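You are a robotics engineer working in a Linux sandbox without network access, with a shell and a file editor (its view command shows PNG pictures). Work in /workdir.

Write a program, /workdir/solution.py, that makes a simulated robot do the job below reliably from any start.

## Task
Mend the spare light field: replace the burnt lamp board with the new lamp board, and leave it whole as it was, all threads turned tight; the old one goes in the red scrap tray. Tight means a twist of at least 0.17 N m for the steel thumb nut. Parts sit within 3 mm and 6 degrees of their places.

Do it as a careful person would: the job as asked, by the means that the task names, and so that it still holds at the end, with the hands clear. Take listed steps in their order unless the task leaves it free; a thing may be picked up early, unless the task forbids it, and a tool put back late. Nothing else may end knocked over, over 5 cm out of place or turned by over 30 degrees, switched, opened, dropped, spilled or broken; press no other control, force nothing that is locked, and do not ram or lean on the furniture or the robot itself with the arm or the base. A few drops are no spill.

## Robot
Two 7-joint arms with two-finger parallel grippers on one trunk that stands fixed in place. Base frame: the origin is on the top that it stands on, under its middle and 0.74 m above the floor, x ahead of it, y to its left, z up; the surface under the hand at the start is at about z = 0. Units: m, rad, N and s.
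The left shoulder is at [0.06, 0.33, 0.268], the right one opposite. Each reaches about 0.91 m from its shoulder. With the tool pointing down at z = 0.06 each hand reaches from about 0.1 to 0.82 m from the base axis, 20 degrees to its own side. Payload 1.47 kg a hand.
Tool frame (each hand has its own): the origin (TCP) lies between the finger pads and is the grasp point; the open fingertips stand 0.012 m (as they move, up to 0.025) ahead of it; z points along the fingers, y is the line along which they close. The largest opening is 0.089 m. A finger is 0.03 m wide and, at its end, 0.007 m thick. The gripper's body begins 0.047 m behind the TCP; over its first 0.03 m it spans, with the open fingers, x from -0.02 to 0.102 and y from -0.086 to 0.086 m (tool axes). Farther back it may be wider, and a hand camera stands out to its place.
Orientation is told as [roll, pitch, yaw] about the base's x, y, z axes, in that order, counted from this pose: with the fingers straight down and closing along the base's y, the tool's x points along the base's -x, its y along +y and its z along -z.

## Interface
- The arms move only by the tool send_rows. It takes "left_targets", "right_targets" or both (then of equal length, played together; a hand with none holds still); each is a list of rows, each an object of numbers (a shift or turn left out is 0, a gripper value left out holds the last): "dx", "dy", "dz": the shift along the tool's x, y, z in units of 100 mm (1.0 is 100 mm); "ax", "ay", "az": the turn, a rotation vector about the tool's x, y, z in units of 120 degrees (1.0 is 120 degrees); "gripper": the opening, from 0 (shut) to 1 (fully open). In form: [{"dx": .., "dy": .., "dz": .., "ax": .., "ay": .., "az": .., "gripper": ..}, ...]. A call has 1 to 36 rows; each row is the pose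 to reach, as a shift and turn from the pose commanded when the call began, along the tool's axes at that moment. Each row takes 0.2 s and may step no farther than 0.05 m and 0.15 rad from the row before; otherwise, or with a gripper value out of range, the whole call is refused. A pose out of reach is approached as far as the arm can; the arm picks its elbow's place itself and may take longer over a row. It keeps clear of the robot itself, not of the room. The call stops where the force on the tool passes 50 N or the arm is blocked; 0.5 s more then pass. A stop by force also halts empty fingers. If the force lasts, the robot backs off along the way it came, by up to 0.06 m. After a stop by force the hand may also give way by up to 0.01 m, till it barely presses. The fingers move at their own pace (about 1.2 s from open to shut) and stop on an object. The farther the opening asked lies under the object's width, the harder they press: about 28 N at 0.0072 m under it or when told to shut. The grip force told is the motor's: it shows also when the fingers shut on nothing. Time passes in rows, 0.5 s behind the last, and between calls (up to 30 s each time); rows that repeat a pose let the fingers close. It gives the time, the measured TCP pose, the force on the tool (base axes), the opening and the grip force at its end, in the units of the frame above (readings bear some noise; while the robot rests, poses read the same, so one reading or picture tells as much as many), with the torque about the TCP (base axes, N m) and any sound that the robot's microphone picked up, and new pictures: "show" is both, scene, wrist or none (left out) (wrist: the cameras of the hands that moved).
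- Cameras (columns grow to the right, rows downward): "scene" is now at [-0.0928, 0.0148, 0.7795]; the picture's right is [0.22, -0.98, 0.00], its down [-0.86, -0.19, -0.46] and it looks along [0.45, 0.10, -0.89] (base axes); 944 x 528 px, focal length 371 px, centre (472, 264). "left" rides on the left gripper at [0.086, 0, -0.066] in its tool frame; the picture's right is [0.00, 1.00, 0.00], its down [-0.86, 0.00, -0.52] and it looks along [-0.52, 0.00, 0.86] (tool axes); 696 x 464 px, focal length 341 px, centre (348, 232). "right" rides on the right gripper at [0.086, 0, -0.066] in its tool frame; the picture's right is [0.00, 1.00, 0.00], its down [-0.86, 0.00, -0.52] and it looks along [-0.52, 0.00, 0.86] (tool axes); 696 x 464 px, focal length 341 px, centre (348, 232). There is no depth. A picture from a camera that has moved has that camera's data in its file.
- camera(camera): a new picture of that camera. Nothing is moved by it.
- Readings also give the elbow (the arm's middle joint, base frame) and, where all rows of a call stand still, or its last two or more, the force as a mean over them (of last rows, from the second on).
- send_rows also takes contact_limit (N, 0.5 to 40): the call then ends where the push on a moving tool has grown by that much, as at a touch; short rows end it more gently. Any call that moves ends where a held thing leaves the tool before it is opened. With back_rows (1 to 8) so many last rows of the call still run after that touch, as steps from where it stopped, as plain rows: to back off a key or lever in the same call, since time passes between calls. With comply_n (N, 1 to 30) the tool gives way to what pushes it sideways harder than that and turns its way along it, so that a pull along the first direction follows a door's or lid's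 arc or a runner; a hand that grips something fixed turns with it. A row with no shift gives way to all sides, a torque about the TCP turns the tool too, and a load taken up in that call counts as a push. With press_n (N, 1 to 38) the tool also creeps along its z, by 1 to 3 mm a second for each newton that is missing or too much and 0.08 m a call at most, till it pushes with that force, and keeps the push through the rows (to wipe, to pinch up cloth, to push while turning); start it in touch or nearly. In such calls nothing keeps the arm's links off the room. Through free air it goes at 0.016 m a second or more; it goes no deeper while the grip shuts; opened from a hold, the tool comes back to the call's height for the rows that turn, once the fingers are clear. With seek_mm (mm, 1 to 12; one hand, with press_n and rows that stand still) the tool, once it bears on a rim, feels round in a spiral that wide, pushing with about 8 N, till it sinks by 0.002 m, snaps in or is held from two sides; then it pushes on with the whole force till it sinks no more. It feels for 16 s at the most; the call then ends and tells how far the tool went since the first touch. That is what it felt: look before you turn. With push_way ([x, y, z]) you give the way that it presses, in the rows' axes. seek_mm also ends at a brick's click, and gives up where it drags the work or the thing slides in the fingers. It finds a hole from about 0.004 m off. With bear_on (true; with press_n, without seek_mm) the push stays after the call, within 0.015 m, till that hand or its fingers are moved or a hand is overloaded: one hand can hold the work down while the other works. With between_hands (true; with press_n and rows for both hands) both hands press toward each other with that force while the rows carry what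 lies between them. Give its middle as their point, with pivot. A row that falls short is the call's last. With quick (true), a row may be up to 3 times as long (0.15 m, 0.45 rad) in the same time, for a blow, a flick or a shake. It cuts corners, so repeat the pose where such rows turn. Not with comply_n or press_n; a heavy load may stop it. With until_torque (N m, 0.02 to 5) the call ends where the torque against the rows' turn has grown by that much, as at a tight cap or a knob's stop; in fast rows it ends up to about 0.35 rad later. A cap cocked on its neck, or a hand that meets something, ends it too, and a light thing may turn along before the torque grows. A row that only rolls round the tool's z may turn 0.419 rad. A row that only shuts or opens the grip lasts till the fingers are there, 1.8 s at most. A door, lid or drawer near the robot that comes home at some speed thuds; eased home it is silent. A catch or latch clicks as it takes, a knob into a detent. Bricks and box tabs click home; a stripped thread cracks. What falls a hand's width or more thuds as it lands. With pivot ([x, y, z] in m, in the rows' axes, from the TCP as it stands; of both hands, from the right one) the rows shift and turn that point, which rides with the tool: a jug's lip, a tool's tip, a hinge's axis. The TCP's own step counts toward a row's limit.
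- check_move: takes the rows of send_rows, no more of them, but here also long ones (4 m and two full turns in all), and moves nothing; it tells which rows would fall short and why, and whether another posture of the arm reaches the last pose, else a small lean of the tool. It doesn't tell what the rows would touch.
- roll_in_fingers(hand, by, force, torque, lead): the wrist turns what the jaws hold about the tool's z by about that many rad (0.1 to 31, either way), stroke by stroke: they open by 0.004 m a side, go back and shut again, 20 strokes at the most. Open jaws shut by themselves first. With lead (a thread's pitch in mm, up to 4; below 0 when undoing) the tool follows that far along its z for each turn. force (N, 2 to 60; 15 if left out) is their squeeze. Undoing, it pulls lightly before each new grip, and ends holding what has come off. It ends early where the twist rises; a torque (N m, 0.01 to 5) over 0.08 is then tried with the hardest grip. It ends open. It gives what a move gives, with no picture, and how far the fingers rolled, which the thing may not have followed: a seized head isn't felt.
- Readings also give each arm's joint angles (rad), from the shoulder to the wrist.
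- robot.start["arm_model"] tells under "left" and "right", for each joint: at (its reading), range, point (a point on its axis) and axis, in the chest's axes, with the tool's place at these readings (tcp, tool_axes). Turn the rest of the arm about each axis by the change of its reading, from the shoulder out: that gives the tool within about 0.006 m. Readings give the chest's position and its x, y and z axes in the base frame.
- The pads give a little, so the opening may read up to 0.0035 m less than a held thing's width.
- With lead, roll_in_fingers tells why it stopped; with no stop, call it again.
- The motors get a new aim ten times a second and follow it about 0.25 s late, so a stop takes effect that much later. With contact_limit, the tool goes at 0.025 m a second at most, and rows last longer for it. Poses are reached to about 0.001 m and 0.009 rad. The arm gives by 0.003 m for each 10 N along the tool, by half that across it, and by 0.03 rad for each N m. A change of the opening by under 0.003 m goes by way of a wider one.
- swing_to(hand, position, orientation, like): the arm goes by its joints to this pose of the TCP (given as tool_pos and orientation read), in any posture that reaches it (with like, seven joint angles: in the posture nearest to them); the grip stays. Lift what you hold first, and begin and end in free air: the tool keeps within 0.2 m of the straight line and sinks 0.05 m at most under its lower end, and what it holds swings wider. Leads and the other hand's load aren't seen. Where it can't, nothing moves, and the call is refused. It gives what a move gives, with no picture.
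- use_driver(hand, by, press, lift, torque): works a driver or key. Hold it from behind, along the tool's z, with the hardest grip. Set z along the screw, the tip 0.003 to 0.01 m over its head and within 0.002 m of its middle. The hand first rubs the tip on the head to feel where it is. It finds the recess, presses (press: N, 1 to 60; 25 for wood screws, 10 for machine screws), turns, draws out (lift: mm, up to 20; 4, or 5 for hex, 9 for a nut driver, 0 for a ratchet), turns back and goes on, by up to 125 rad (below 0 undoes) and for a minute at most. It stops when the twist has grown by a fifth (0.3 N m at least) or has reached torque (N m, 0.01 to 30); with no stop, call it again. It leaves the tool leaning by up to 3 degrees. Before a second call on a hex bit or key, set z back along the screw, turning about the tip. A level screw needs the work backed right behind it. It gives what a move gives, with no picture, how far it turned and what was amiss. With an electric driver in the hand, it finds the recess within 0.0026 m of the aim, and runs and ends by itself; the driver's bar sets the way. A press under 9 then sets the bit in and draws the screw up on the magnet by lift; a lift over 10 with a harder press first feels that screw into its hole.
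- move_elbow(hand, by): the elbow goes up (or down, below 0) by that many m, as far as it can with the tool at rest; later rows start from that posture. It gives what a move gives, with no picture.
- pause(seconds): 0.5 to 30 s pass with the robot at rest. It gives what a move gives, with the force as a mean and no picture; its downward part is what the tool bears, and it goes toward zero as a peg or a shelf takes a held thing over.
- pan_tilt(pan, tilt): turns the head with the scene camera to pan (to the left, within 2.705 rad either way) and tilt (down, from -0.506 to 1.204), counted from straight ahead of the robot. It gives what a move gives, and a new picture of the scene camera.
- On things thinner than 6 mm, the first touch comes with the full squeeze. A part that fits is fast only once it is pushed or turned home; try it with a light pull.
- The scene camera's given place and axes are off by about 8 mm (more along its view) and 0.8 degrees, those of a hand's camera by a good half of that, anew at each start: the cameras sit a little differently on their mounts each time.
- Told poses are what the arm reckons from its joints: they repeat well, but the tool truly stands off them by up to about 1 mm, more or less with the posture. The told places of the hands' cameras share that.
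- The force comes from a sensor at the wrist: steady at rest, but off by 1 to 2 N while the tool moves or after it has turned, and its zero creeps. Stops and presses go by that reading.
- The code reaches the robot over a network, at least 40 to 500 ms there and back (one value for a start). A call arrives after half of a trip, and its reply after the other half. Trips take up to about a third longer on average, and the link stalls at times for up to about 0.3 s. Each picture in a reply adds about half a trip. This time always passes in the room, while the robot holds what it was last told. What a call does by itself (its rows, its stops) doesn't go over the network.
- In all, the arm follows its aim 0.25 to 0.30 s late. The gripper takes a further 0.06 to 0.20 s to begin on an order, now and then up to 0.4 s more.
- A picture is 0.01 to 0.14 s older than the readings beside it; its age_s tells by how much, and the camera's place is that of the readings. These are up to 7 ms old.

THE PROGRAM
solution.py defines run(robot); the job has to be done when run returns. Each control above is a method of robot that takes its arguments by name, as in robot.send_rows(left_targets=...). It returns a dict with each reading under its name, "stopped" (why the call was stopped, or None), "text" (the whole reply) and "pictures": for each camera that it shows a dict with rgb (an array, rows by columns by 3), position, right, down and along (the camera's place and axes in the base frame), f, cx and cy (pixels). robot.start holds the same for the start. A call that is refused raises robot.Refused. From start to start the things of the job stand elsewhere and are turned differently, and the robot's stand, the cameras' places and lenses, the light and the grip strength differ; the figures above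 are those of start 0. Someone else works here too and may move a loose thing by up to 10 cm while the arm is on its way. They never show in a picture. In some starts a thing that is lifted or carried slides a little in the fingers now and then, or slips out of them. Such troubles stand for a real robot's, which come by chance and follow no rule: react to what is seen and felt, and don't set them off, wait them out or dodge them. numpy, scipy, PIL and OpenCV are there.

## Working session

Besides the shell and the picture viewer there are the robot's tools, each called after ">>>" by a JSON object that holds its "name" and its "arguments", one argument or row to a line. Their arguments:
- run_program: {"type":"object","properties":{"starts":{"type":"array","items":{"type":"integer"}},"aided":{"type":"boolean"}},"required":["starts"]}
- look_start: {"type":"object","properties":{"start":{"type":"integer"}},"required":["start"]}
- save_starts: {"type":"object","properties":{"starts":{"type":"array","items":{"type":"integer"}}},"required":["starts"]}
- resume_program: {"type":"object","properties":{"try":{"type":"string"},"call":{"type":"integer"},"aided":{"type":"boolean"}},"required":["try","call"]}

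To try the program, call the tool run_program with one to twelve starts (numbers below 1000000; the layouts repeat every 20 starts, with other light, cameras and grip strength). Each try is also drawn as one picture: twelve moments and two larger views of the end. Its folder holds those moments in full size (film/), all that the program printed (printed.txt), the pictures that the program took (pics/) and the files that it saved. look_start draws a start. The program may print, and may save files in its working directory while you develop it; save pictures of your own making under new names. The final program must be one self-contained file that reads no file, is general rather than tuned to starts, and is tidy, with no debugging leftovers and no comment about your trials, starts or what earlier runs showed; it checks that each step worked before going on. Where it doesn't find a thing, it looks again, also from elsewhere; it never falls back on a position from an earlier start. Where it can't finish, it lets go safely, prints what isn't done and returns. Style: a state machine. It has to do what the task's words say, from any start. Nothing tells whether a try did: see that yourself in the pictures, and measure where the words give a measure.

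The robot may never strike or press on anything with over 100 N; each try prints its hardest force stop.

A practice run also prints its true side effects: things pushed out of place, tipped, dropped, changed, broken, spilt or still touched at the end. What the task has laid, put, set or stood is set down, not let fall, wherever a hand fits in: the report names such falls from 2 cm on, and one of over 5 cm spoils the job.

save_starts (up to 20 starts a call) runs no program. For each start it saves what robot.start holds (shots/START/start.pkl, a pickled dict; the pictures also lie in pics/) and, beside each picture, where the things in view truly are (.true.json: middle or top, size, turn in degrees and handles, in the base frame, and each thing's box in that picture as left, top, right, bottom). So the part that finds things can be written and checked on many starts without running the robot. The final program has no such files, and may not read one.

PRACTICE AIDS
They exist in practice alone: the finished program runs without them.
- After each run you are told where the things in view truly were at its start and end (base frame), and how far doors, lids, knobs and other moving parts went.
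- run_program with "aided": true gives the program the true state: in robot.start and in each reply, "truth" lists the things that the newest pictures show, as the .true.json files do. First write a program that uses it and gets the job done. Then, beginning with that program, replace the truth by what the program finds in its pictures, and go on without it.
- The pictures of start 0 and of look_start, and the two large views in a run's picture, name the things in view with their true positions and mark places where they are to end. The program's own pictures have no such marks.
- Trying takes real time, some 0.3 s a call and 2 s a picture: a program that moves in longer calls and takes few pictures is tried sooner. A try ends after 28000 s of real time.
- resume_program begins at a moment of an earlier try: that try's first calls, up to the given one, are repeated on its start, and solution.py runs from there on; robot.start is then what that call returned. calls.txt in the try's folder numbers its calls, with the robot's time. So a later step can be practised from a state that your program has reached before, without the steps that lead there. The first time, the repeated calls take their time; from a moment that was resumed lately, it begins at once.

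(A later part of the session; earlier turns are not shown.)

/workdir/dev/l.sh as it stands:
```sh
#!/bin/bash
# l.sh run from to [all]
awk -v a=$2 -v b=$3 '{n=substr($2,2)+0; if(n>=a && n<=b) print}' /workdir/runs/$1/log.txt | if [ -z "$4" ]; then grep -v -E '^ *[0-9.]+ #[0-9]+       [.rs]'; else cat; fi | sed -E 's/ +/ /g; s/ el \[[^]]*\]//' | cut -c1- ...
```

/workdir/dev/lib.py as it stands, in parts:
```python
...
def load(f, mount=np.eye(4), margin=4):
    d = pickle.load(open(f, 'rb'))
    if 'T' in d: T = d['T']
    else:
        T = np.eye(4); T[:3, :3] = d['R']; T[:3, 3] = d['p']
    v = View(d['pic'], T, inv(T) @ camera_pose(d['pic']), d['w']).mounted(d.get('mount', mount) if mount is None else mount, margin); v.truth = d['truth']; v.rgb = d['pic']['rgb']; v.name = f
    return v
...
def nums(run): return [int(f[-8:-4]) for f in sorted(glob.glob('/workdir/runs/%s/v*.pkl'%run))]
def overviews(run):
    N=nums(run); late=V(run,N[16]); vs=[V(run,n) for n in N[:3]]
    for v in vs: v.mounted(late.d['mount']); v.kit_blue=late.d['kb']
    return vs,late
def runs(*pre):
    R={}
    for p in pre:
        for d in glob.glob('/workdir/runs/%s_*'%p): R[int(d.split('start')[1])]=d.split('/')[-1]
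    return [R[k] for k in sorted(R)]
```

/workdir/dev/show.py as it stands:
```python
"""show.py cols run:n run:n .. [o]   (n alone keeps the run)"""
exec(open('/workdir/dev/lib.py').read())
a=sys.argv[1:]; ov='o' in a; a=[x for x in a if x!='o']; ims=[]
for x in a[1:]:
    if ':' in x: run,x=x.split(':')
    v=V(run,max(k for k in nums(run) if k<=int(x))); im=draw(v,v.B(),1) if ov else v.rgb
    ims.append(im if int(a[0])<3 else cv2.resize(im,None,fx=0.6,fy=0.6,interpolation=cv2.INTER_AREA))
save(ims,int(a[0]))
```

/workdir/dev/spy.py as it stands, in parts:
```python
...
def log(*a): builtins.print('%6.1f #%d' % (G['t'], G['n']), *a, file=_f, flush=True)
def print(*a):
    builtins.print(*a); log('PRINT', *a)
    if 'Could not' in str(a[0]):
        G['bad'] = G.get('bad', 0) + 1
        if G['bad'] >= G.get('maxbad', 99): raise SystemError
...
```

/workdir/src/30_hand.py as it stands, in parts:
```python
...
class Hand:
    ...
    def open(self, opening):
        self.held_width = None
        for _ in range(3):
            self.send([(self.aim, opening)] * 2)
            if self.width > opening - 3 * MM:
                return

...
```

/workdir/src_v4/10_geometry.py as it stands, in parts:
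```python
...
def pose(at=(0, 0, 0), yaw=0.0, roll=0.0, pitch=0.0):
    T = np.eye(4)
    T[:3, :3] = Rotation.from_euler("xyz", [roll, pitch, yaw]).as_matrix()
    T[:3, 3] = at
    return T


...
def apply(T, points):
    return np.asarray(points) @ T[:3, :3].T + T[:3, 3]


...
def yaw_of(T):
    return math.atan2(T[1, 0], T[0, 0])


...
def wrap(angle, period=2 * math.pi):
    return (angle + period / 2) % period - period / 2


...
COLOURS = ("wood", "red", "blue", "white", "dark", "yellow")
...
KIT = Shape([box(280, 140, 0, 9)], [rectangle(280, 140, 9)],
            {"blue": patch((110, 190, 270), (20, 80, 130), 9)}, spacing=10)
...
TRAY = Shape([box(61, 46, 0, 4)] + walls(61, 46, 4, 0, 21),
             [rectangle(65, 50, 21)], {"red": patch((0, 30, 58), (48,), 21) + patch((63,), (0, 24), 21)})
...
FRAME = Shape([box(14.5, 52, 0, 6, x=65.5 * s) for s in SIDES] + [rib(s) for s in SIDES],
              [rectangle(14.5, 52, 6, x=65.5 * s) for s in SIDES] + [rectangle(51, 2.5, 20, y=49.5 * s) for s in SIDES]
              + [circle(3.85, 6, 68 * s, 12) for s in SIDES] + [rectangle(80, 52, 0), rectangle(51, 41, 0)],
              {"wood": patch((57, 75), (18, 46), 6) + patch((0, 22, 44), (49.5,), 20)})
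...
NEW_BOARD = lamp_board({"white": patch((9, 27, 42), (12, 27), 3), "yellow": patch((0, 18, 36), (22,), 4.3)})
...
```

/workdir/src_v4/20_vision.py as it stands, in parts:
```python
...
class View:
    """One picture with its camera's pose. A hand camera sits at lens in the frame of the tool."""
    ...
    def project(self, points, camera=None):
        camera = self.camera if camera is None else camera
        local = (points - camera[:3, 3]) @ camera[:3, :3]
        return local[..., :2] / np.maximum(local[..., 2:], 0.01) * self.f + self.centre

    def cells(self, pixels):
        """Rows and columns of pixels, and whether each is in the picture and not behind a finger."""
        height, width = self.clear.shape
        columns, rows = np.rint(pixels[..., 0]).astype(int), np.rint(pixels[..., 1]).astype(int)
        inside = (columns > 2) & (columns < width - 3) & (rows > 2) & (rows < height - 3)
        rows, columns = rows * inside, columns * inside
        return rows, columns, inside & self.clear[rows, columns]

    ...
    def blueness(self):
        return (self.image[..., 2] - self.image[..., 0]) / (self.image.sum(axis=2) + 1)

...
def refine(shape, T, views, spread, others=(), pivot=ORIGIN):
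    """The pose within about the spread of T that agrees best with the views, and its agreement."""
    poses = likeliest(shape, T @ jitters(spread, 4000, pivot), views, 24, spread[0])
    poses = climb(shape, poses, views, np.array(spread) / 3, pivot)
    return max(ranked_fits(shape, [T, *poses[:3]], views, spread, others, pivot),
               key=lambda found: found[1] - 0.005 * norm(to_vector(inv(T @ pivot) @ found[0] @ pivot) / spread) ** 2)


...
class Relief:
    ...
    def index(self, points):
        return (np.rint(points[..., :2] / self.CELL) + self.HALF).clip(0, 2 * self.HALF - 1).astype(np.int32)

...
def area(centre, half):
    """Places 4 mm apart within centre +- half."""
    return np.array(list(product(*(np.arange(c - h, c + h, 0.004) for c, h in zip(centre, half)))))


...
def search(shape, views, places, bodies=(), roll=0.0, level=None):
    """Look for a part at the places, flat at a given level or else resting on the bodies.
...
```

View /workdir/runs/017_start33/film.png

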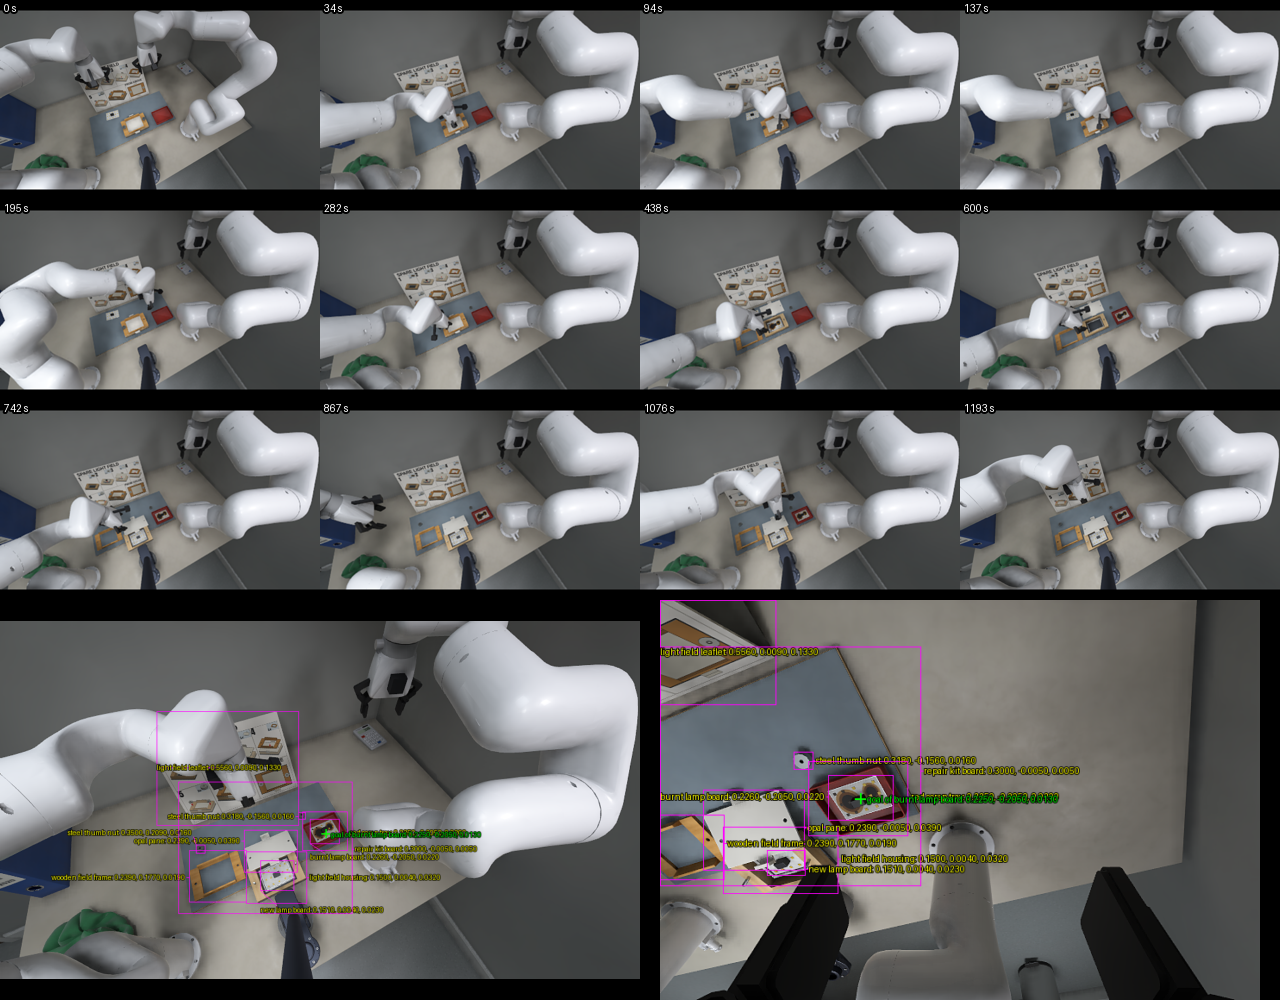

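```bash
cd /workdir && dev/l.sh 017_start33 355 400 all | cut -c1-200; ls runs/017_start32/pics | head
```

```text
 645.7 #355 . send 4 p [370.4 -18.9 138.2] o [0.007, -0.117, 1.567] F [0.1, 0.1, 0.4] Tz 0.01 w 0.0883 q [ 0.6 0.2 0.3 2.1 -0.1 1. -0.6] 
 646.6 #356 . send 1 {'show': 'wrist'} p [370.5 -18.9 138.3] o [0.007, -0.117, 1.567] F [0.4, 0.3, 0.4] Tz 0.01 w 0.0883 q [ 0.6 0.2 0.3 2.1 -0.1 1. -0.6] 
 646.6 #356 r2 pane [371. -23.8 16.9] y89.9 t0.2 ERR [-1. 0.2 -0.1] y-90.0 t0 q0.88
 646.6 #356 seen pane [371. -23.8 16.9] y89.9 t0.0 ERR [-1. 0.2 -0.1] y-90.0 t0 q0.88
 649.6 #357 . send 4 p [238.6 53.7 143.3] o [0.0, 0.342, 1.567] F [-0.1, -0.4, 0.0] Tz -0.01 w 0.0883 q [ 0.7 -0.5 0.2 2.9 0.6 0.6 -1.1] 
 650.4 #358 . send 1 {'show': 'wrist'} p [238.4 53.7 143.1] o [0.0, 0.342, 1.567] F [-0.1, -0.3, 0.0] Tz -0.01 w 0.0883 q [ 0.7 -0.5 0.2 2.9 0.6 0.6 -1.1] 
 652.7 #359 . send 4 p [237.7 -0.4 158.4] o [0.0, -0.115, 1.571] F [0.2, -0.2, 0.2] Tz 0.01 w 0.0883 q [ 0.6 -0.2 0.5 2.4 0. 1. -0.5] 
 653.5 #360 . send 1 {'show': 'wrist'} p [237.7 -0.3 158.4] o [0.0, -0.115, 1.571] F [0.2, -0.3, 0.3] Tz 0.01 w 0.0883 q [ 0.6 -0.2 0.5 2.4 0. 1. -0.5] 
 653.5 #360 r2 housing [237.8 -4.5 35.4] y90.1 t0.0 ERR [-0.2 0.5 -0.6] y-90.0 t0 q0.85
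 653.5 #360 seen housing [237.8 -4.5 35.5] y90.1 t0.0 ERR [-0.2 0.5 -0.5] y-90.0 t0 q0.85
 653.5 #360 field housing [237.8 -4.5 35.5] y90.1 t0.0 ERR [-0.2 0.5 -0.5] y-90.0 t0
 657.0 #362 . send 6 p [432.2 -24.5 105. ] o [0.002, 0.002, 1.569] F [0.0, -0.1, 0.4] Tz 0.0 w 0.0192 q [ 0.4 0.3 0.4 2. -0.2 0.8 -0.7] 
 660.0 #363 . send 1 {'contact_limit': 8.0} p [433.6 -23.7 65.5] o [0.002, 0.002, 1.569] F [0.0, 0.0, -0.3] Tz 0.0 w 0.0192 q [ 0.4 0.4 0.4 2.1 -0.2 0.7 -0.7] 
 660.9 #364 . send 1 {'show': 'wrist'} p [433.5 -23.7 65.5] o [0.002, 0.002, 1.569] F [0.1, -0.2, -0.4] Tz 0.0 w 0.0192 q [ 0.4 0.4 0.4 2.1 -0.2 0.7 -0.7] 
 661.9 #365 . send 1 p [433.7 -24.2 60. ] o [0.002, 0.002, 1.569] F [0.3, 0.2, -0.3] Tz 0.0 w 0.0192 q [ 0.4 0.4 0.3 2.1 -0.2 0.7 -0.7] 
 662.7 #366 . send 1 p [433.4 -24.1 56.5] o [0.002, 0.002, 1.569] F [-0.2, -0.2, -0.3] Tz 0.0 w 0.0192 q [ 0.4 0.4 0.3 2.1 -0.2 0.7 -0.7] 
 663.6 #367 . send 1 p [433.7 -24.1 54.1] o [0.002, 0.002, 1.569] F [0.0, -0.4, -0.2] Tz 0.0 w 0.0192 q [ 0.4 0.4 0.3 2.1 -0.2 0.7 -0.7] 
 665.4 #368 . send 6 {'contact_limit': 4.0} p [434.4 -24. 37.6] o [0.002, 0.002, 1.569] F [-0.1, 0.5, 0.1] Tz 0.0 w 0.0192 q [ 0.4 0.5 0.3 2.1 -0.2 0.7 -0.7] 
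 665.4 #368 reached pane [371. -23.9 16.9] y89.9 t0.0 ERR [-1. 0.1 -0.1] y-90.0 t0 cost 0.00 [ 0. -63. 29.17]
 667.0 #369 . send 2 p [434.5 -24. 37.8] o [0.002, 0.002, 1.569] F [-0.2, 0.5, 0.2] Tz -0.04 w 0.0059 q [ 0.4 0.5 0.3 2.1 -0.2 0.7 -0.7] 
 670.5 #370 . send 14 {'contact_limit': 4.0} p [434.3 -23.9 65.9] o [0.0, 0.002, 1.569] F [-0.1, 0.1, -1.1] Tz -0.01 w 0.0059 q [ 0.4 0.4 0.4 2. -0.2 0.7 -0.7] 
 671.3 #371 . send 1 {'show': 'wrist'} p [434.2 -23.8 65.4] o [0.0, 0.002, 1.569] F [0.0, -0.1, -1.1] Tz -0.01 w 0.0059 q [ 0.4 0.4 0.4 2. -0.2 0.7 -0.7] 
 671.3 #371 r1 pane [371.2 -23.8 44.8] y89.8 t0.2 ERR [-0.8 0.2 -0.2] y-90.0 t0 q0.78
 671.3 #371 in hand [ 0.08 62.99 28.63] [0.06 0.2 0.18] pane [371.2 -23.8 44.8] y89.8 t0.2 ERR [-0.8 0.2 -0.2] y-90.0 t0
 672.7 #372 . send 2 p [434.3 -23.6 105.2] o [0.002, 0.002, 1.569] F [0.3, 0.0, -0.8] Tz 0.0 w 0.0059 q [ 0.4 0.3 0.4 2. -0.2 0.8 -0.7] 
 672.7 #372 INJECT drop pane 1
 675.2 #373 . send 7 p [323.2 -7.2 104.8] o [0.002, 0.0, 1.572] F [-0.1, -0.1, -0.2] Tz 0.0 w 0.0059 q [ 0.4 0.1 0.5 2.4 -0. 0.7 -0.6] 
 676.0 #374 . send 1 {'show': 'wrist'} p [323.2 -7.2 104.9] o [0.002, 0.0, 1.572] F [-0.2, 0.0, -0.3] Tz 0.0 w 0.0059 q [ 0.4 0.1 0.5 2.4 -0. 0.7 -0.6] 
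 676.0 #374 r1 pane [260.3 -7.5 81.5] y90.0 t1.2 ERR [-0.7 0.5 0.5] y-90.0 t1 q0.83
 676.0 #374 in hand [ 0.3 62.71 31.55] [ 0.1 1.24 -0.36] pane [260.3 -7.5 81.5] y90.0 t1.2 ERR [-0.7 0.5 0.5] y-90.0 t1
 677.2 #375 . send 1 p [301.2 -4. 101. ] o [0.019, -0.009, 1.574] F [-0.1, 0.0, -0.6] Tz 0.0 w 0.0059 q [ 0.5 0. 0.5 2.4 -0. 0.7 -0.6] 
 678.1 #376 . send 1 p [301.1 -4.3 98.9] o [0.021, -0.009, 1.574] F [0.2, 0.0, 0.0] Tz 0.0 w 0.0059 q [ 0.5 0. 0.5 2.4 -0. 0.7 -0.6] 
 678.9 #377 . send 1 p [301.4 -4.2 95.2] o [0.023, 0.0, 1.574] F [0.1, -0.2, -0.2] Tz 0.0 w 0.0059 q [ 0.5 0. 0.5 2.4 -0. 0.7 -0.6] 
 682.4 #378 . send 14 {'contact_limit': 3.0} p [301.5 -4.6 69.6] o [0.028, -0.004, 1.574] F [-0.1, -0.3, 1.4] Tz -0.03 w 0.0059 q [ 0.5 0.1 0.5 2.4 -0.1 0.6 -0.6] 
 683.2 #379 . send 1 {'show': 'wrist'} p [301.3 -4.5 69.5] o [0.028, -0.002, 1.574] F [0.3, -0.6, 1.2] Tz -0.02 w 0.0059 q [ 0.5 0.1 0.5 2.4 -0.1 0.6 -0.6] 
 683.2 #379 r1 pane [237.8 -4.9 50.5] y90.1 t3.2 ERR [-0.2 0.1 0.5] y-90.0 t3 q0.76
 683.2 #379 in hand [ 0.24 63.14 28.77] [ 0.1 -1.59 -0.11] pane [237.8 -4.9 50.5] y90.1 t3.2 ERR [-0.2 0.1 0.5] y-90.0 t3
 683.2 #379 lowered 5.2 goal [237.78 -4.51 41. ] off [-0.39 -0.38 1.5 ] tilt 3.2
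 685.0 #380 . send 2 p [301.2 -4.4 69.8] o [0.021, -0.005, 1.575] F [-0.3, -0.1, 0.2] Tz 0.0 w 0.0189 q [ 0.5 0.1 0.5 2.4 -0.1 0.6 -0.6] 
 685.8 #381 . send 1 p [300.5 -4.5 94. ] o [0.021, -0.005, 1.576] F [-0.4, -0.2, -0.6] Tz 0.0 w 0.0189 q [ 0.5 0. 0.5 2.4 -0. 0.7 -0.6] 
 687.1 #382 . send 3 p [237.5 53.8 156.2] o [-0.005, 0.34, 1.569] F [0.0, -0.2, 0.2] Tz -0.01 w 0.0856 q [ 0.6 -0.6 0.3 2.9 0.6 0.7 -1.1] 
 687.9 #383 . send 1 {'show': 'wrist'} p [237.6 53.8 156.1] o [0.0, 0.337, 1.571] F [0.2, 0.2, -0.2] Tz -0.03 w 0.0887 q [ 0.6 -0.6 0.3 2.8 0.6 0.7 -1.1] 
 689.5 #384 . send 4 p [238.4 -0.4 171. ] o [0.002, -0.122, 1.576] F [-0.7, 0.1, -0.4] Tz -0.01 w 0.0887 q [ 0.4 -0.2 0.7 2.4 0.1 1. -0.5] 
 690.3 #385 . send 1 {'show': 'wrist'} p [238.2 -0.1 170.6] o [0.002, -0.122, 1.574] F [-0.3, 0.4, -0.1] Tz 0.0 w 0.0887 q [ 0.4 -0.2 0.7 2.4 0.1 1. -0.6] 
 690.3 #385 r2 pane [239. -4.1 43.2] y90.6 t14.8 ERR [-0. 0.9 4.2] y-90.0 t20 q0.44
 690.3 #385 NOT CONFIRMED pane [237.8 -4.5 49. ] y90.1 t0.0 ERR [-1.2 0.5 10. ] y-90.0 t20
 692.5 #386 . send 4 p [237.5 53.2 194.2] o [0.0, 0.34, 1.571] F [-0.5, 0.0, -0.2] Tz 0.01 w 0.0887 q [ 0.6 -0.7 0.3 2.8 0.6 0.8 -1.1] 
 693.3 #387 . send 1 {'show': 'wrist'} p [237.8 53. 194.4] o [0.002, 0.338, 1.572] F [-0.2, -0.1, -0.5] Tz 0.0 w 0.0887 q [ 0.6 -0.7 0.3 2.8 0.6 0.8 -1.1] 
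 694.9 #388 . send 4 p [237.8 -39.3 199.9] o [0.005, -0.124, 1.573] F [-0.1, -0.2, 0.0] Tz 0.0 w 0.0887 q [ 0.4 -0.1 0.7 2.2 0. 1.1 -0.5] 
 695.7 #389 . send 1 {'show': 'wrist'} p [237.8 -39.2 199.8] o [0.003, -0.12, 1.571] F [-0.2, -0.1, -0.1] Tz 0.0 w 0.0887 q [ 0.4 -0.1 0.7 2.2 0. 1.1 -0.5] 
 695.7 #389 r2 pane [238.1 -4.9 39.2] y90.2 t19.8 ERR [-0.9 0.1 0.2] y-90.0 t20 q0.71
 695.7 #389 s pane [202.1 7. 42. ] y-179.3 t8.8 ERR [-36.9 12. 3. ] y-90.0 t20 q0.28
 699.2 #390 . send 4 p [238.2 53.7 145.9] o [-0.004, 0.342, 1.569] F [0.0, 0.6, -0.4] Tz -0.02 w 0.0887 q [ 0.6 -0.6 0.3 2.9 0.7 0.6 -1.2] 
 700.0 #391 . send 1 {'show': 'wrist'} p [238. 53.2 146. ] o [-0.003, 0.34, 1.569] F [-0.4, -0.2, -0.1] Tz 0.0 w 0.0887 q [ 0.6 -0.6 0.3 2.9 0.7 0.6 -1.1] 
 701.6 #392 . send 4 p [238.6 -0.4 160.7] o [0.001, -0.12, 1.572] F [-0.4, 0.1, -0.1] Tz -0.01 w 0.0887 q [ 0.4 -0.2 0.7 2.4 0.1 1. -0.5] 
 702.4 #393 . send 1 {'show': 'wrist'} p [238.4 -0.6 161. ] o [0.002, -0.119, 1.571] F [-0.2, -0.1, -0.3] Tz 0.0 w 0.0887 q [ 0.4 -0.2 0.7 2.4 0.1 1. -0.5] 
 702.4 #393 r2 pane [238.2 -4.7 39.2] y90.3 t20.0 ERR [-0.8 0.3 0.2] y-90.0 t20 q0.77
 702.4 #393 NOT CONFIRMED pane [238.1 -4.9 39.2] y90.2 t19.8 ERR [-0.9 0.1 0.2] y-90.0 t20
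 704.6 #394 . send 4 p [201.8 64.9 149.2] o [0.003, 0.342, 1.569] F [-0.3, -0.3, -0.6] Tz 0.0 w 0.0887 q [ 0.7 -0.7 0.3 3. 0.7 0.7 -1.1] 
 705.4 #395 . send 1 {'show': 'wrist'} p [201.9 64.7 149.2] o [0.005, 0.339, 1.569] F [-0.1, -0.2, -0.3] Tz 0.0 w 0.0887 q [ 0.7 -0.7 0.4 3. 0.7 0.7 -1.1] 
 707.0 #396 . send 4 p [202. 11.5 163.8] o [0.0, -0.122, 1.569] F [-0.4, 0.0, 0.1] Tz 0.0 w 0.0887 q [ 0.4 -0.3 0.7 2.5 0.2 1. -0.6] 
 707.8 #397 . send 1 {'show': 'wrist'} p [202.2 11.5 163.9] o [0.0, -0.122, 1.569] F [-0.2, 0.1, -0.2] Tz 0.0 w 0.0887 q [ 0.4 -0.3 0.7 2.5 0.2 1. -0.6] 
 707.8 #397 r2 pane [197.3 6.5 30.1] y-179.5 t8.3 ERR [-41.7 11.5 -8.9] y-90.0 t20 q0.38
 707.8 #397 NOT CONFIRMED pane [202.1 7. 42. ] y-179.3 t8.8 ERR [-36.9 12. 3. ] y-90.0 t20
 712.0 #398 . send 13 p [356.2 174.1 295.8] o [-0.003, 0.34, -0.005] F [-0.6, 0.5, -0.3] Tz 0.03 w 0.0887 q [ 0.5 -0.2 -0.1 2.1 0.1 1.6 -2.8] 
 712.8 #399 . send 1 {'show': 'wrist'} p [356.2 174.2 295.9] o [-0.002, 0.34, 0.0] F [-0.7, 0.7, 0.0] Tz 0.05 w 0.0887 q [ 0.5 -0.2 -0.1 2.1 0.1 1.6 -2.8] 
 714.5 #400 . send 4 p [356.2 33.5 296.1] o [0.0, 0.34, 0.0] F [-1.0, 0.4, -0.4] Tz 0.03 w 0.0887 q [ 0.6 0. 0.1 1.8 0.2 1.6 -2.5] 
000_left.json
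000_left.png
000_right.json
000_right.png
000_scene.json
000_scene.png
001_scene.json
001_scene.png
002_scene.json
002_scene.png
```

```bash
cd /workdir && cat > /tmp/t.py <<'EOF'
exec(open('dev/lib.py').read())
import re
# who got moved, when, in all aided runs
for d in sorted(glob.glob('runs/01[2-7]_*')):
    run=d.split('/')[-1]; last={}
    L=open(d+'/log.txt').read().splitlines()
    st=[(int(l.split()[1][1:]),l.split('STATE')[1].strip()) for l in L if 'STATE' in l]
    prevload=None
    for n in nums(run):
        try: p=pickle.load(open('%s/v%04d.pkl'%(d,n),'rb'))
        except Exception: continue
        for t in p['truth'] or []:
            if 'centre' not in t or 'nut' in t['name']: continue
            c=np.array(t['centre']); k=t['name']
            if k in last and norm(c[:2]-last[k][0][:2])>0.01 and any(w in k for w in ('housing','tray','kit','leaflet')):
                print(run,k,last[k][1],'->',n,(last[k][0]*1000).round(),(c*1000).round(),t['yaw'],t['tilt'],[s for m,s in st if m<=n][-1],'load',p['load'])
            last[k]=(c,n)
EOF
python /tmp/t.py; python dev/show.py 2 017_start33:360 371 374 379
```

```text
015_start9 light field housing 119 -> 128 [240.  44.  36.] [251.  45.  36.] -82.0 0 undo thumb nut load None
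017_start33 light field housing 371 -> 374 [238.  -5.  36.] [150.   4.  33.] -90.0 7 mount pane load 5
```

View /workdir/pics/a.png

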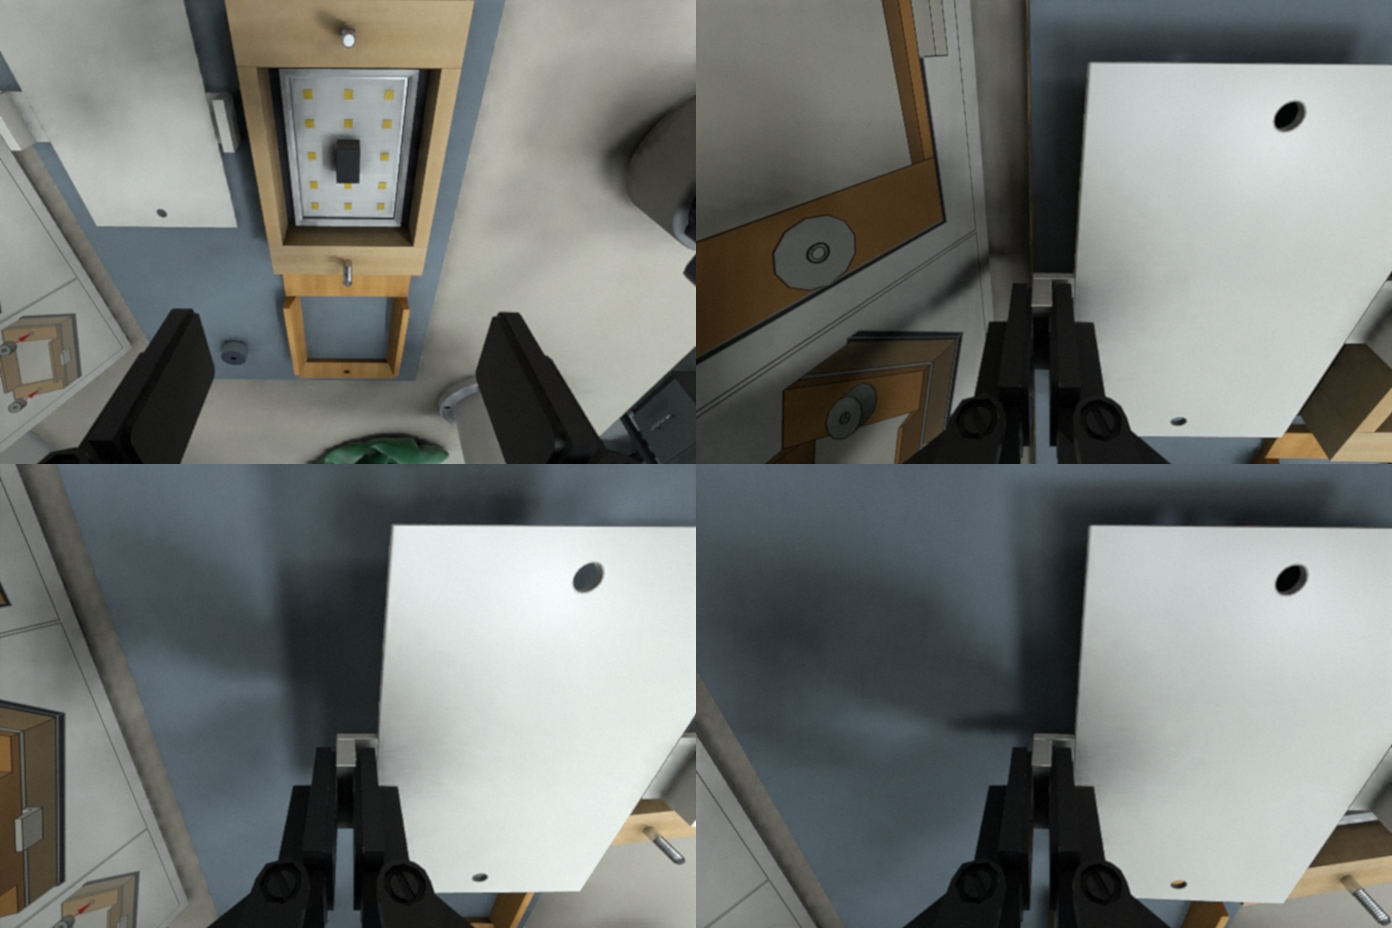

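View /workdir/runs/017_start32/pics/000_scene.png

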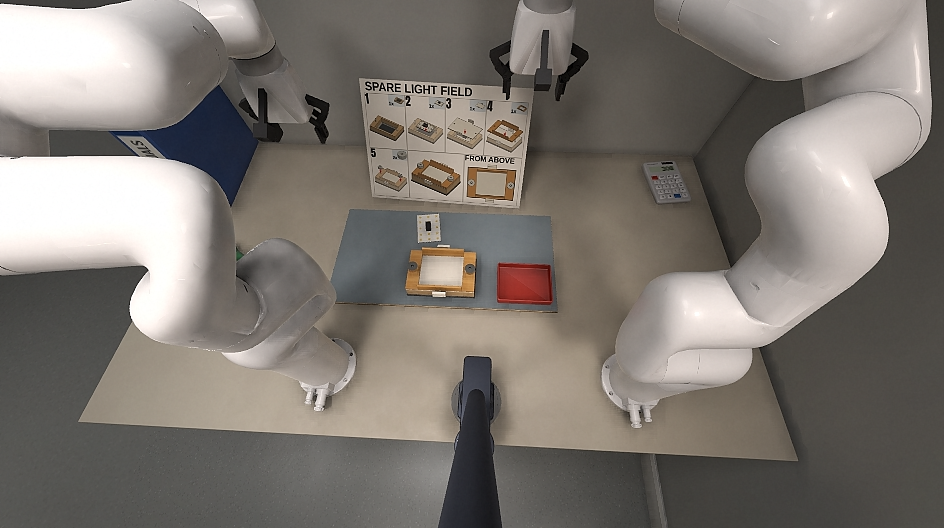

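>>> {"name": "save_starts", "arguments": {
  "starts": [32,40,41,42,43,44,45,46,47,48,49,50,51,52,53,54,55,56,57,58]
}}

```text
shots/32: start.pkl, pics/000_scene.true.json, pics/000_right.true.json, pics/000_left.true.json
shots/40: start.pkl, pics/000_scene.true.json, pics/000_right.true.json, pics/000_left.true.json
shots/41: start.pkl, pics/000_scene.true.json, pics/000_right.true.json, pics/000_left.true.json
shots/42: start.pkl, pics/000_scene.true.json, pics/000_right.true.json, pics/000_left.true.json
shots/43: start.pkl, pics/000_scene.true.json, pics/000_right.true.json, pics/000_left.true.json
shots/44: start.pkl, pics/000_scene.true.json, pics/000_right.true.json, pics/000_left.true.json
shots/45: start.pkl, pics/000_scene.true.json, pics/000_right.true.json, pics/000_left.true.json
shots/46: start.pkl, pics/000_scene.true.json, pics/000_right.true.json, pics/000_left.true.json
shots/47: start.pkl, pics/000_scene.true.json, pics/000_right.true.json, pics/000_left.true.json
shots/48: start.pkl, pics/000_scene.true.json, pics/000_right.true.json, pics/000_left.true.json
shots/49: start.pkl, pics/000_scene.true.json, pics/000_right.true.json, pics/000_left.true.json
shots/50: start.pkl, pics/000_scene.true.json, pics/000_right.true.json, pics/000_left.true.json
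shots/51: start.pkl, pics/000_scene.true.json, pics/000_right.true.json, pics/000_left.true.json
shots/52: start.pkl, pics/000_scene.true.json, pics/000_right.true.json, pics/000_left.true.json
shots/53: start.pkl, pics/000_scene.true.json, pics/000_right.true.json, pics/000_left.true.json
shots/54: start.pkl, pics/000_scene.true.json, pics/000_right.true.json, pics/000_left.true.json
shots/55: start.pkl, pics/000_scene.true.json, pics/000_right.true.json, pics/000_left.true.json
shots/56: start.pkl, pics/000_scene.true.json, pics/000_right.true.json, pics/000_left.true.json
shots/57: start.pkl, pics/000_scene.true.json, pics/000_right.true.json, pics/000_left.true.json
shots/58: start.pkl, pics/000_scene.true.json, pics/000_right.true.json, pics/000_left.true.json
```

>>> {"name": "save_starts", "arguments": {
  "starts": [59,60,61,62,63,64,65,66,67,68,69,70,71,72,73,74,75,76,77,78]
}}

```text
shots/59: start.pkl, pics/000_scene.true.json, pics/000_right.true.json, pics/000_left.true.json
shots/60: start.pkl, pics/000_scene.true.json, pics/000_right.true.json, pics/000_left.true.json
shots/61: start.pkl, pics/000_scene.true.json, pics/000_right.true.json, pics/000_left.true.json
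shots/62: start.pkl, pics/000_scene.true.json, pics/000_right.true.json, pics/000_left.true.json
shots/63: start.pkl, pics/000_scene.true.json, pics/000_right.true.json, pics/000_left.true.json
shots/64: start.pkl, pics/000_scene.true.json, pics/000_right.true.json, pics/000_left.true.json
shots/65: start.pkl, pics/000_scene.true.json, pics/000_right.true.json, pics/000_left.true.json
shots/66: start.pkl, pics/000_scene.true.json, pics/000_right.true.json, pics/000_left.true.json
shots/67: start.pkl, pics/000_scene.true.json, pics/000_right.true.json, pics/000_left.true.json
shots/68: start.pkl, pics/000_scene.true.json, pics/000_right.true.json, pics/000_left.true.json
shots/69: start.pkl, pics/000_scene.true.json, pics/000_right.true.json, pics/000_left.true.json
shots/70: start.pkl, pics/000_scene.true.json, pics/000_right.true.json, pics/000_left.true.json
shots/71: start.pkl, pics/000_scene.true.json, pics/000_right.true.json, pics/000_left.true.json
shots/72: start.pkl, pics/000_scene.true.json, pics/000_right.true.json, pics/000_left.true.json
shots/73: start.pkl, pics/000_scene.true.json, pics/000_right.true.json, pics/000_left.true.json
shots/74: start.pkl, pics/000_scene.true.json, pics/000_right.true.json, pics/000_left.true.json
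shots/75: start.pkl, pics/000_scene.true.json, pics/000_right.true.json, pics/000_left.true.json
shots/76: start.pkl, pics/000_scene.true.json, pics/000_right.true.json, pics/000_left.true.json
shots/77: start.pkl, pics/000_scene.true.json, pics/000_right.true.json, pics/000_left.true.json
shots/78: start.pkl, pics/000_scene.true.json, pics/000_right.true.json, pics/000_left.true.json
```

>>> {"name": "save_starts", "arguments": {
  "starts": [79,80,81,82,83,84,85,86,87,88,89,90,91,92,93,94,95,96,97,98]
}}

```text
shots/79: start.pkl, pics/000_scene.true.json, pics/000_right.true.json, pics/000_left.true.json
shots/80: start.pkl, pics/000_scene.true.json, pics/000_right.true.json, pics/000_left.true.json
shots/81: start.pkl, pics/000_scene.true.json, pics/000_right.true.json, pics/000_left.true.json
shots/82: start.pkl, pics/000_scene.true.json, pics/000_right.true.json, pics/000_left.true.json
shots/83: start.pkl, pics/000_scene.true.json, pics/000_right.true.json, pics/000_left.true.json
shots/84: start.pkl, pics/000_scene.true.json, pics/000_right.true.json, pics/000_left.true.json
shots/85: start.pkl, pics/000_scene.true.json, pics/000_right.true.json, pics/000_left.true.json
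shots/86: start.pkl, pics/000_scene.true.json, pics/000_right.true.json, pics/000_left.true.json
shots/87: start.pkl, pics/000_scene.true.json, pics/000_right.true.json, pics/000_left.true.json
shots/88: start.pkl, pics/000_scene.true.json, pics/000_right.true.json, pics/000_left.true.json
shots/89: start.pkl, pics/000_scene.true.json, pics/000_right.true.json, pics/000_left.true.json
shots/90: start.pkl, pics/000_scene.true.json, pics/000_right.true.json, pics/000_left.true.json
shots/91: start.pkl, pics/000_scene.true.json, pics/000_right.true.json, pics/000_left.true.json
shots/92: start.pkl, pics/000_scene.true.json, pics/000_right.true.json, pics/000_left.true.json
shots/93: start.pkl, pics/000_scene.true.json, pics/000_right.true.json, pics/000_left.true.json
shots/94: start.pkl, pics/000_scene.true.json, pics/000_right.true.json, pics/000_left.true.json
shots/95: start.pkl, pics/000_scene.true.json, pics/000_right.true.json, pics/000_left.true.json
shots/96: start.pkl, pics/000_scene.true.json, pics/000_right.true.json, pics/000_left.true.json
shots/97: start.pkl, pics/000_scene.true.json, pics/000_right.true.json, pics/000_left.true.json
shots/98: start.pkl, pics/000_scene.true.json, pics/000_right.true.json, pics/000_left.true.json
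```

```bash
cd /workdir && cat > dev/t12.py <<'EOF'
exec(open('dev/lib.py').read())
import json
def shots():
    for d in sorted(glob.glob('shots/*'),key=lambda s:int(s.split('/')[1])):
        s=pickle.load(open(d+'/start.pkl','rb')); t=json.load(open(d+'/pics/000_scene.true.json'))
        t=t if isinstance(t,list) else t['things']
        yield int(d.split('/')[1]),s,t
if __name__=='__main__':
  for n,s,t in shots():
    k=[a for a in t if 'kit' in a['name']][0]; K=pose((*k['centre'][:2],0),math.radians(k['yaw']))
    v=View(s['pictures']['scene']); T,q=search(KIT,[v],area((0.38,0),(0.25,0.4)),level=0.0)[0]
    r,c,cl=v.cells(v.project(apply(K,KIT.spots)))
    r2,c2,_=v.cells(v.project(apply(K,KIT.spots*(1.5,1.5,1))))
    F,f=refine(KIT,T,[v],(0.01,0.01,0.015,0.02,0.02,0.02))
    print(n,((T[:2,3]-K[:2,3])*1000).round(),'%.0f'%math.degrees(wrap(yaw_of(T)-yaw_of(K),math.pi)),'q%.2f free %.2f'%(q,f),'blue %.3f %.3f'%(np.median(v.blueness[r,c]),np.percentile(v.blueness[r2,c2],25)),'faint %.3f'%v.faintest,'***' if q<0.3 else '')
EOF
python dev/t12.py
```

```text
0 [ -1. -12.] -1 q0.47 free 0.85 blue 0.054 -0.035 faint 0.020 
1 [-4. -7.] -0 q0.47 free 0.83 blue 0.052 -0.041 faint 0.017 
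2 [-2. 10.] -0 q0.48 free 0.71 blue 0.066 -0.030 faint 0.024 
3 [19. 15.] -0 q0.42 free 0.82 blue 0.064 -0.030 faint 0.023 
4 [-13. -10.] -1 q0.44 free 0.83 blue 0.074 -0.016 faint 0.027 
5 [10. -0.] -0 q0.73 free 0.86 blue 0.061 -0.034 faint 0.023 
6 [-0. 13.] 0 q0.43 free 0.72 blue 0.062 -0.028 faint 0.017 
7 [ 5. 10.] -0 q0.61 free 0.85 blue 0.045 -0.052 faint 0.019 
8 [-14.  -1.] -1 q0.40 free 0.87 blue 0.055 -0.036 faint 0.017 
9 [ 8. -3.] -1 q0.40 free 0.85 blue 0.064 -0.031 faint 0.017 
10 [ 4. 19.] 0 q0.67 free 0.86 blue 0.063 -0.031 faint 0.017 
11 [-3.  5.] -0 q0.52 free 0.87 blue 0.075 -0.018 faint 0.017 
12 [2. 5.] 1 q0.65 free 0.87 blue 0.048 -0.047 faint 0.017 
13 [-20.  -7.] -1 q0.50 free 0.87 blue 0.061 -0.031 faint 0.019 
14 [  2. -17.] -1 q0.71 free 0.78 blue 0.054 -0.045 faint 0.029 
15 [-9. 14.] 0 q0.39 free 0.70 blue 0.065 -0.031 faint 0.017 
16 [ 19. -12.] 0 q0.50 free 0.77 blue 0.072 -0.019 faint 0.019 
17 [-24.  -7.] -0 q0.41 free 0.87 blue 0.061 -0.030 faint 0.024 
18 [ 0. -2.] 0 q0.79 free 0.80 blue 0.064 -0.028 faint 0.017 
19 [-12.   1.] -1 q0.67 free 0.81 blue 0.059 -0.035 faint 0.017 
32 [-85.   4.] 87 q0.14 free 0.14 blue 0.020 -0.072 faint 0.017 ***
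40 [ 7. -2.] 0 q0.83 free 0.85 blue 0.093 0.002 faint 0.019 
41 [-3. -8.] 1 q0.27 free 0.47 blue -0.015 -0.110 faint 0.018 ***
42 [ 0. 13.] 0 q0.44 free 0.73 blue 0.054 -0.036 faint 0.026 
43 [-5. -2.] -0 q0.46 free 0.50 blue 0.028 -0.065 faint 0.025 
44 [2. 7.] 0 q0.53 free 0.85 blue 0.073 -0.020 faint 0.022 
45 [ 8. -4.] 0 q0.67 free 0.73 blue 0.048 -0.043 faint 0.019 
46 [-1.  1.] 0 q0.41 free 0.74 blue 0.051 -0.041 faint 0.017 
47 [-6.  2.] 1 q0.36 free 0.61 blue 0.031 -0.066 faint 0.020 
48 [-15.  -7.] 0 q0.73 free 0.78 blue 0.061 -0.029 faint 0.017 
49 [ -3. -10.] 0 q0.79 free 0.85 blue 0.053 -0.042 faint 0.017 
50 [-7.  8.] 0 q0.44 free 0.90 blue 0.081 -0.015 faint 0.017 
51 [4. 4.] 0 q0.76 free 0.88 blue 0.063 -0.030 faint 0.017 
52 [13. 26.] -1 q0.29 free 0.47 blue 0.013 -0.073 faint 0.037 ***
53 [-8.  6.] -1 q0.79 free 0.85 blue 0.076 -0.020 faint 0.024 
54 [1. 3.] 0 q0.73 free 0.83 blue 0.090 -0.005 faint 0.021 
55 [1. 2.] -0 q0.38 free 0.70 blue 0.045 -0.045 faint 0.023 
56 [-9. 10.] 0 q0.37 free 0.78 blue 0.058 -0.034 faint 0.017 
57 [ 6. 34.] 0 q0.26 free 0.50 blue 0.026 -0.068 faint 0.019 ***
58 [17. 23.] -0 q0.49 free 0.79 blue 0.053 -0.039 faint 0.021 
59 [-6.  4.] 0 q0.26 free 0.48 blue 0.026 -0.071 faint 0.022 ***
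60 [ 3. -4.] -1 q0.81 free 0.86 blue 0.048 -0.044 faint 0.026 
61 [ -0. -15.] -0 q0.79 free 0.86 blue 0.058 -0.037 faint 0.017 
62 [-16.   4.] 0 q0.38 free 0.71 blue 0.042 -0.054 faint 0.018 
63 [5. 8.] 0 q0.81 free 0.82 blue 0.063 -0.035 faint 0.017 
64 [-11. -20.] -1 q0.39 free 0.86 blue 0.081 -0.011 faint 0.017 
65 [  3. -12.] 1 q0.82 free 0.86 blue 0.073 -0.021 faint 0.017 
66 [ -4. -19.] 1 q0.40 free 0.79 blue 0.088 -0.005 faint 0.019 
67 [12. -1.] -0 q0.47 free 0.88 blue 0.070 -0.020 faint 0.018 
68 [-23.   7.] 1 q0.43 free 0.85 blue 0.054 -0.040 faint 0.023 
69 [-1. -1.] 1 q0.75 free 0.82 blue 0.063 -0.026 faint 0.024 
70 [ -5. -13.] -1 q0.83 free 0.86 blue 0.046 -0.044 faint 0.017 
71 [ -8. -16.] -0 q0.33 free 0.59 blue 0.030 -0.063 faint 0.017 
72 [6. 4.] 0 q0.74 free 0.76 blue 0.051 -0.043 faint 0.017 
73 [  7. -15.] 0 q0.63 free 0.74 blue 0.033 -0.055 faint 0.023 
74 [-10. -21.] -1 q0.34 free 0.52 blue 0.029 -0.063 faint 0.017 
75 [-1.  6.] -0 q0.67 free 0.69 blue 0.038 -0.056 faint 0.017 
76 [  4. -19.] 1 q0.72 free 0.76 blue 0.045 -0.051 faint 0.017 
77 [-18.   3.] 0 q0.81 free 0.88 blue 0.069 -0.027 faint 0.024 
78 [-18.  -5.] -0 q0.60 free 0.73 blue 0.062 -0.029 faint 0.017 
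79 [-24.   4.] 0 q0.36 free 0.82 blue 0.042 -0.047 faint 0.017 
80 [-1.  9.] 1 q0.42 free 0.87 blue 0.060 -0.035 faint 0.017 
81 [14.  9.] 1 q0.54 free 0.83 blue 0.072 -0.024 faint 0.018 
82 [-7.  5.] 0 q0.27 free 0.58 blue 0.030 -0.065 faint 0.017 ***
83 [3. 1.] 0 q0.76 free 0.82 blue 0.067 -0.030 faint 0.017 
84 [-1. -9.] 0 q0.43 free 0.73 blue 0.033 -0.058 faint 0.017 
85 [15.  0.] 0 q0.85 free 0.86 blue 0.082 -0.014 faint 0.017 
86 [-15.   0.] 1 q0.67 free 0.69 blue 0.045 -0.049 faint 0.017 
87 [9. 9.] -0 q0.55 free 0.85 blue 0.058 -0.037 faint 0.017 
88 [15. 26.] 0 q0.37 free 0.66 blue 0.034 -0.028 faint 0.028 
89 [  8. -10.] -1 q0.44 free 0.85 blue 0.045 -0.045 faint 0.017 
90 [4. 7.] 0 q0.61 free 0.87 blue 0.067 -0.026 faint 0.023 
91 [ 0. -6.] 1 q0.70 free 0.71 blue 0.035 -0.060 faint 0.017 
92 [-5. -8.] -0 q0.51 free 0.87 blue 0.075 -0.016 faint 0.025 
93 [-18. -12.] -0 q0.68 free 0.87 blue 0.060 -0.030 faint 0.017 
94 [-8. -5.] -1 q0.49 free 0.84 blue 0.062 -0.027 faint 0.017 
95 [-15.  -3.] -1 q0.65 free 0.70 blue 0.056 -0.038 faint 0.017 
96 [-3. -8.] -1 q0.43 free 0.77 blue 0.071 -0.019 faint 0.018 
97 [-20.  -8.] -0 q0.51 free 0.87 blue 0.049 -0.043 faint 0.017 
98 [-19. -12.] -1 q0.47 free 0.77 blue 0.060 -0.032 faint 0.023 
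```

```bash
cd /workdir && cat > /tmp/t.py <<'EOF'
__name__='x'
exec(open('dev/t12.py').read())
np.set_printoptions(precision=3)
K_=[];M=[];R_=[];W_=[]
for n,s,t in shots():
    k=[a for a in t if 'kit' in a['name']][0]; K=pose((*k['centre'][:2],0),math.radians(k['yaw']))
    v=View(s['pictures']['scene'])
    r,c,cl=v.cells(v.project(apply(K,KIT.spots*(0.8,0.7,1))))
    ch=v.image/(v.image.sum(2,keepdims=True)+1)
    K_.append(np.r_[np.median(ch[r,c],0),np.median(v.image[r,c])]); M.append(np.median(ch.reshape(-1,3),0))
K_=np.array(K_);M=np.array(M)
for name,a in (('kit',K_),('med',M),('ratio',K_[:,:3]/M)): print(name,a.mean(0),a.std(0),a.min(0),a.max(0))
print('g/r',np.sort(K_[:,1]/K_[:,0])[[0,1,2,40,-3,-2,-1]])
# hand cameras in runs
for run in runs('012','013','014','016','017'):
    try: vs,late=overviews(run)
    except Exception: continue
    out=[]
    for sh,k,col in ((KIT,'kit','blue'),(TRAY,'tray','red'),(FRAME,'frame','wood'),(NEW_BOARD,'new','white')):
        px=[]
        if late.P[k] is None: out.append(np.ones(3)); continue
        for v in vs:
            sp=sh.spots[sh.colours==COLOURS.index(col)]*((0.8,0.7,1) if sh is KIT else 1)
            r,c,cl=v.cells(v.project(apply(late.P[k],sp))); px+=list(v.image[r,c][cl])
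        out.append(np.median(px,0))
    print(run,'kit',out[0].round(),'g/r kit %.2f red %.2f wood %.2f'%tuple(o[1]/o[0] for o in out[:3]),'white',out[3].round(),'faint %.3f'%vs[1].faintest)
EOF
python /tmp/t.py
```

```text
kit [  0.302   0.335   0.36  113.878] [ 0.009  0.002  0.009 12.396] [ 0.284  0.327  0.33  62.453] [  0.339   0.339   0.377 142.756]
med [0.331 0.335 0.331] [0.009 0.002 0.008] [0.311 0.326 0.302] [0.37  0.338 0.349]
ratio [0.914 1.001 1.085] [0.006 0.003 0.009] [0.901 0.995 1.062] [0.926 1.008 1.105]
g/r [0.965 1.041 1.049 1.112 1.17  1.182 1.188]
012_start0 kit [ 99. 109. 117.] g/r kit 1.10 red 0.39 wood 0.81 white [155. 163. 166.] faint 0.017
013_start1 kit [89. 93. 91.] g/r kit 1.05 red 0.36 wood 0.76 white [142. 142. 142.] faint 0.024
012_start2 kit [82. 91. 96.] g/r kit 1.12 red 0.41 wood 0.81 white [129. 137. 140.] faint 0.017
014_start3 kit [ 95. 103. 107.] g/r kit 1.08 red 0.43 wood 0.77 white [182. 185. 185.] faint 0.024
013_start4 kit [101. 109. 116.] g/r kit 1.08 red 0.43 wood 0.78 white [195. 203. 208.] faint 0.019
013_start5 kit [78. 79. 82.] g/r kit 1.02 red 0.46 wood 0.78 white [128. 133. 134.] faint 0.020
013_start6 kit [ 94. 104. 110.] g/r kit 1.11 red 0.45 wood 0.80 white [135. 143. 148.] faint 0.017
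013_start7 kit [ 99. 103. 106.] g/r kit 1.04 red 0.44 wood 0.77 white [194. 195. 195.] faint 0.017
014_start8 kit [ 96. 103. 106.] g/r kit 1.07 red 0.44 wood 0.78 white [168. 173. 177.] faint 0.019
013_start9 kit [ 91.  98. 102.] g/r kit 1.08 red 0.45 wood 0.77 white [143. 145. 144.] faint 0.017
012_start10 kit [106. 113. 120.] g/r kit 1.07 red 0.44 wood 0.76 white [158. 157. 156.] faint 0.017
014_start11 kit [107. 111. 116.] g/r kit 1.04 red 0.37 wood 0.76 white [193. 193. 196.] faint 0.017
013_start12 kit [107. 112. 115.] g/r kit 1.05 red 0.44 wood 0.77 white [195. 198. 197.] faint 0.018
013_start13 kit [ 86.  94. 101.] g/r kit 1.09 red 0.39 wood 0.78 white [157. 162. 165.] faint 0.017
014_start14 kit [ 97. 105. 112.] g/r kit 1.08 red 0.43 wood 0.78 white [133. 138. 141.] faint 0.017
013_start15 kit [93. 96. 98.] g/r kit 1.03 red 0.40 wood 0.73 white [137. 133. 130.] faint 0.017
014_start16 kit [ 96. 104. 107.] g/r kit 1.08 red 0.42 wood 0.77 white [143. 147. 149.] faint 0.017
014_start17 kit [103. 100. 107.] g/r kit 0.98 red 0.39 wood 0.76 white [192. 193. 195.] faint 0.020
014_start18 kit [110. 116. 117.] g/r kit 1.05 red 0.43 wood 0.76 white [154. 155. 156.] faint 0.020
014_start19 kit [104. 111. 114.] g/r kit 1.06 red 0.41 wood 0.78 white [153. 157. 158.] faint 0.017
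016_start20 kit [ 99. 107. 116.] g/r kit 1.08 red 0.45 wood 0.80 white [155. 162. 168.] faint 0.017
016_start21 kit [101. 100.  97.] g/r kit 0.99 red 0.40 wood 0.71 white [165. 157. 152.] faint 0.017
016_start22 kit [101. 104. 107.] g/r kit 1.03 red 0.43 wood 0.75 white [151. 150. 146.] faint 0.024
016_start23 kit [108. 118. 120.] g/r kit 1.08 red 0.44 wood 0.79 white [201. 208. 212.] faint 0.017
016_start24 kit [101. 107. 108.] g/r kit 1.05 red 0.44 wood 0.76 white [201. 201. 202.] faint 0.017
017_start25 kit [87. 86. 79.] g/r kit 0.98 red 0.41 wood 0.75 white [143. 141. 129.] faint 0.027
016_start26 kit [ 91.  96. 105.] g/r kit 1.05 red 0.44 wood 0.77 white [134. 138. 141.] faint 0.023
016_start27 kit [102. 106. 110.] g/r kit 1.05 red 1.00 wood 0.75 white [1. 1. 1.] faint 0.017
017_start28 kit [93. 93. 95.] g/r kit 1.00 red 0.43 wood 0.76 white [151. 155. 155.] faint 0.017
017_start29 kit [104. 104. 105.] g/r kit 1.00 red 0.39 wood 0.74 white [154. 152. 146.] faint 0.017
017_start30 kit [107. 114. 114.] g/r kit 1.07 red 0.38 wood 0.77 white [169. 172. 169.] faint 0.017
017_start31 kit [ 91.  96. 103.] g/r kit 1.06 red 0.44 wood 0.77 white [164. 168. 171.] faint 0.017
017_start33 kit [100. 110. 116.] g/r kit 1.10 red 0.41 wood 0.79 white [184. 192. 193.] faint 0.017
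```

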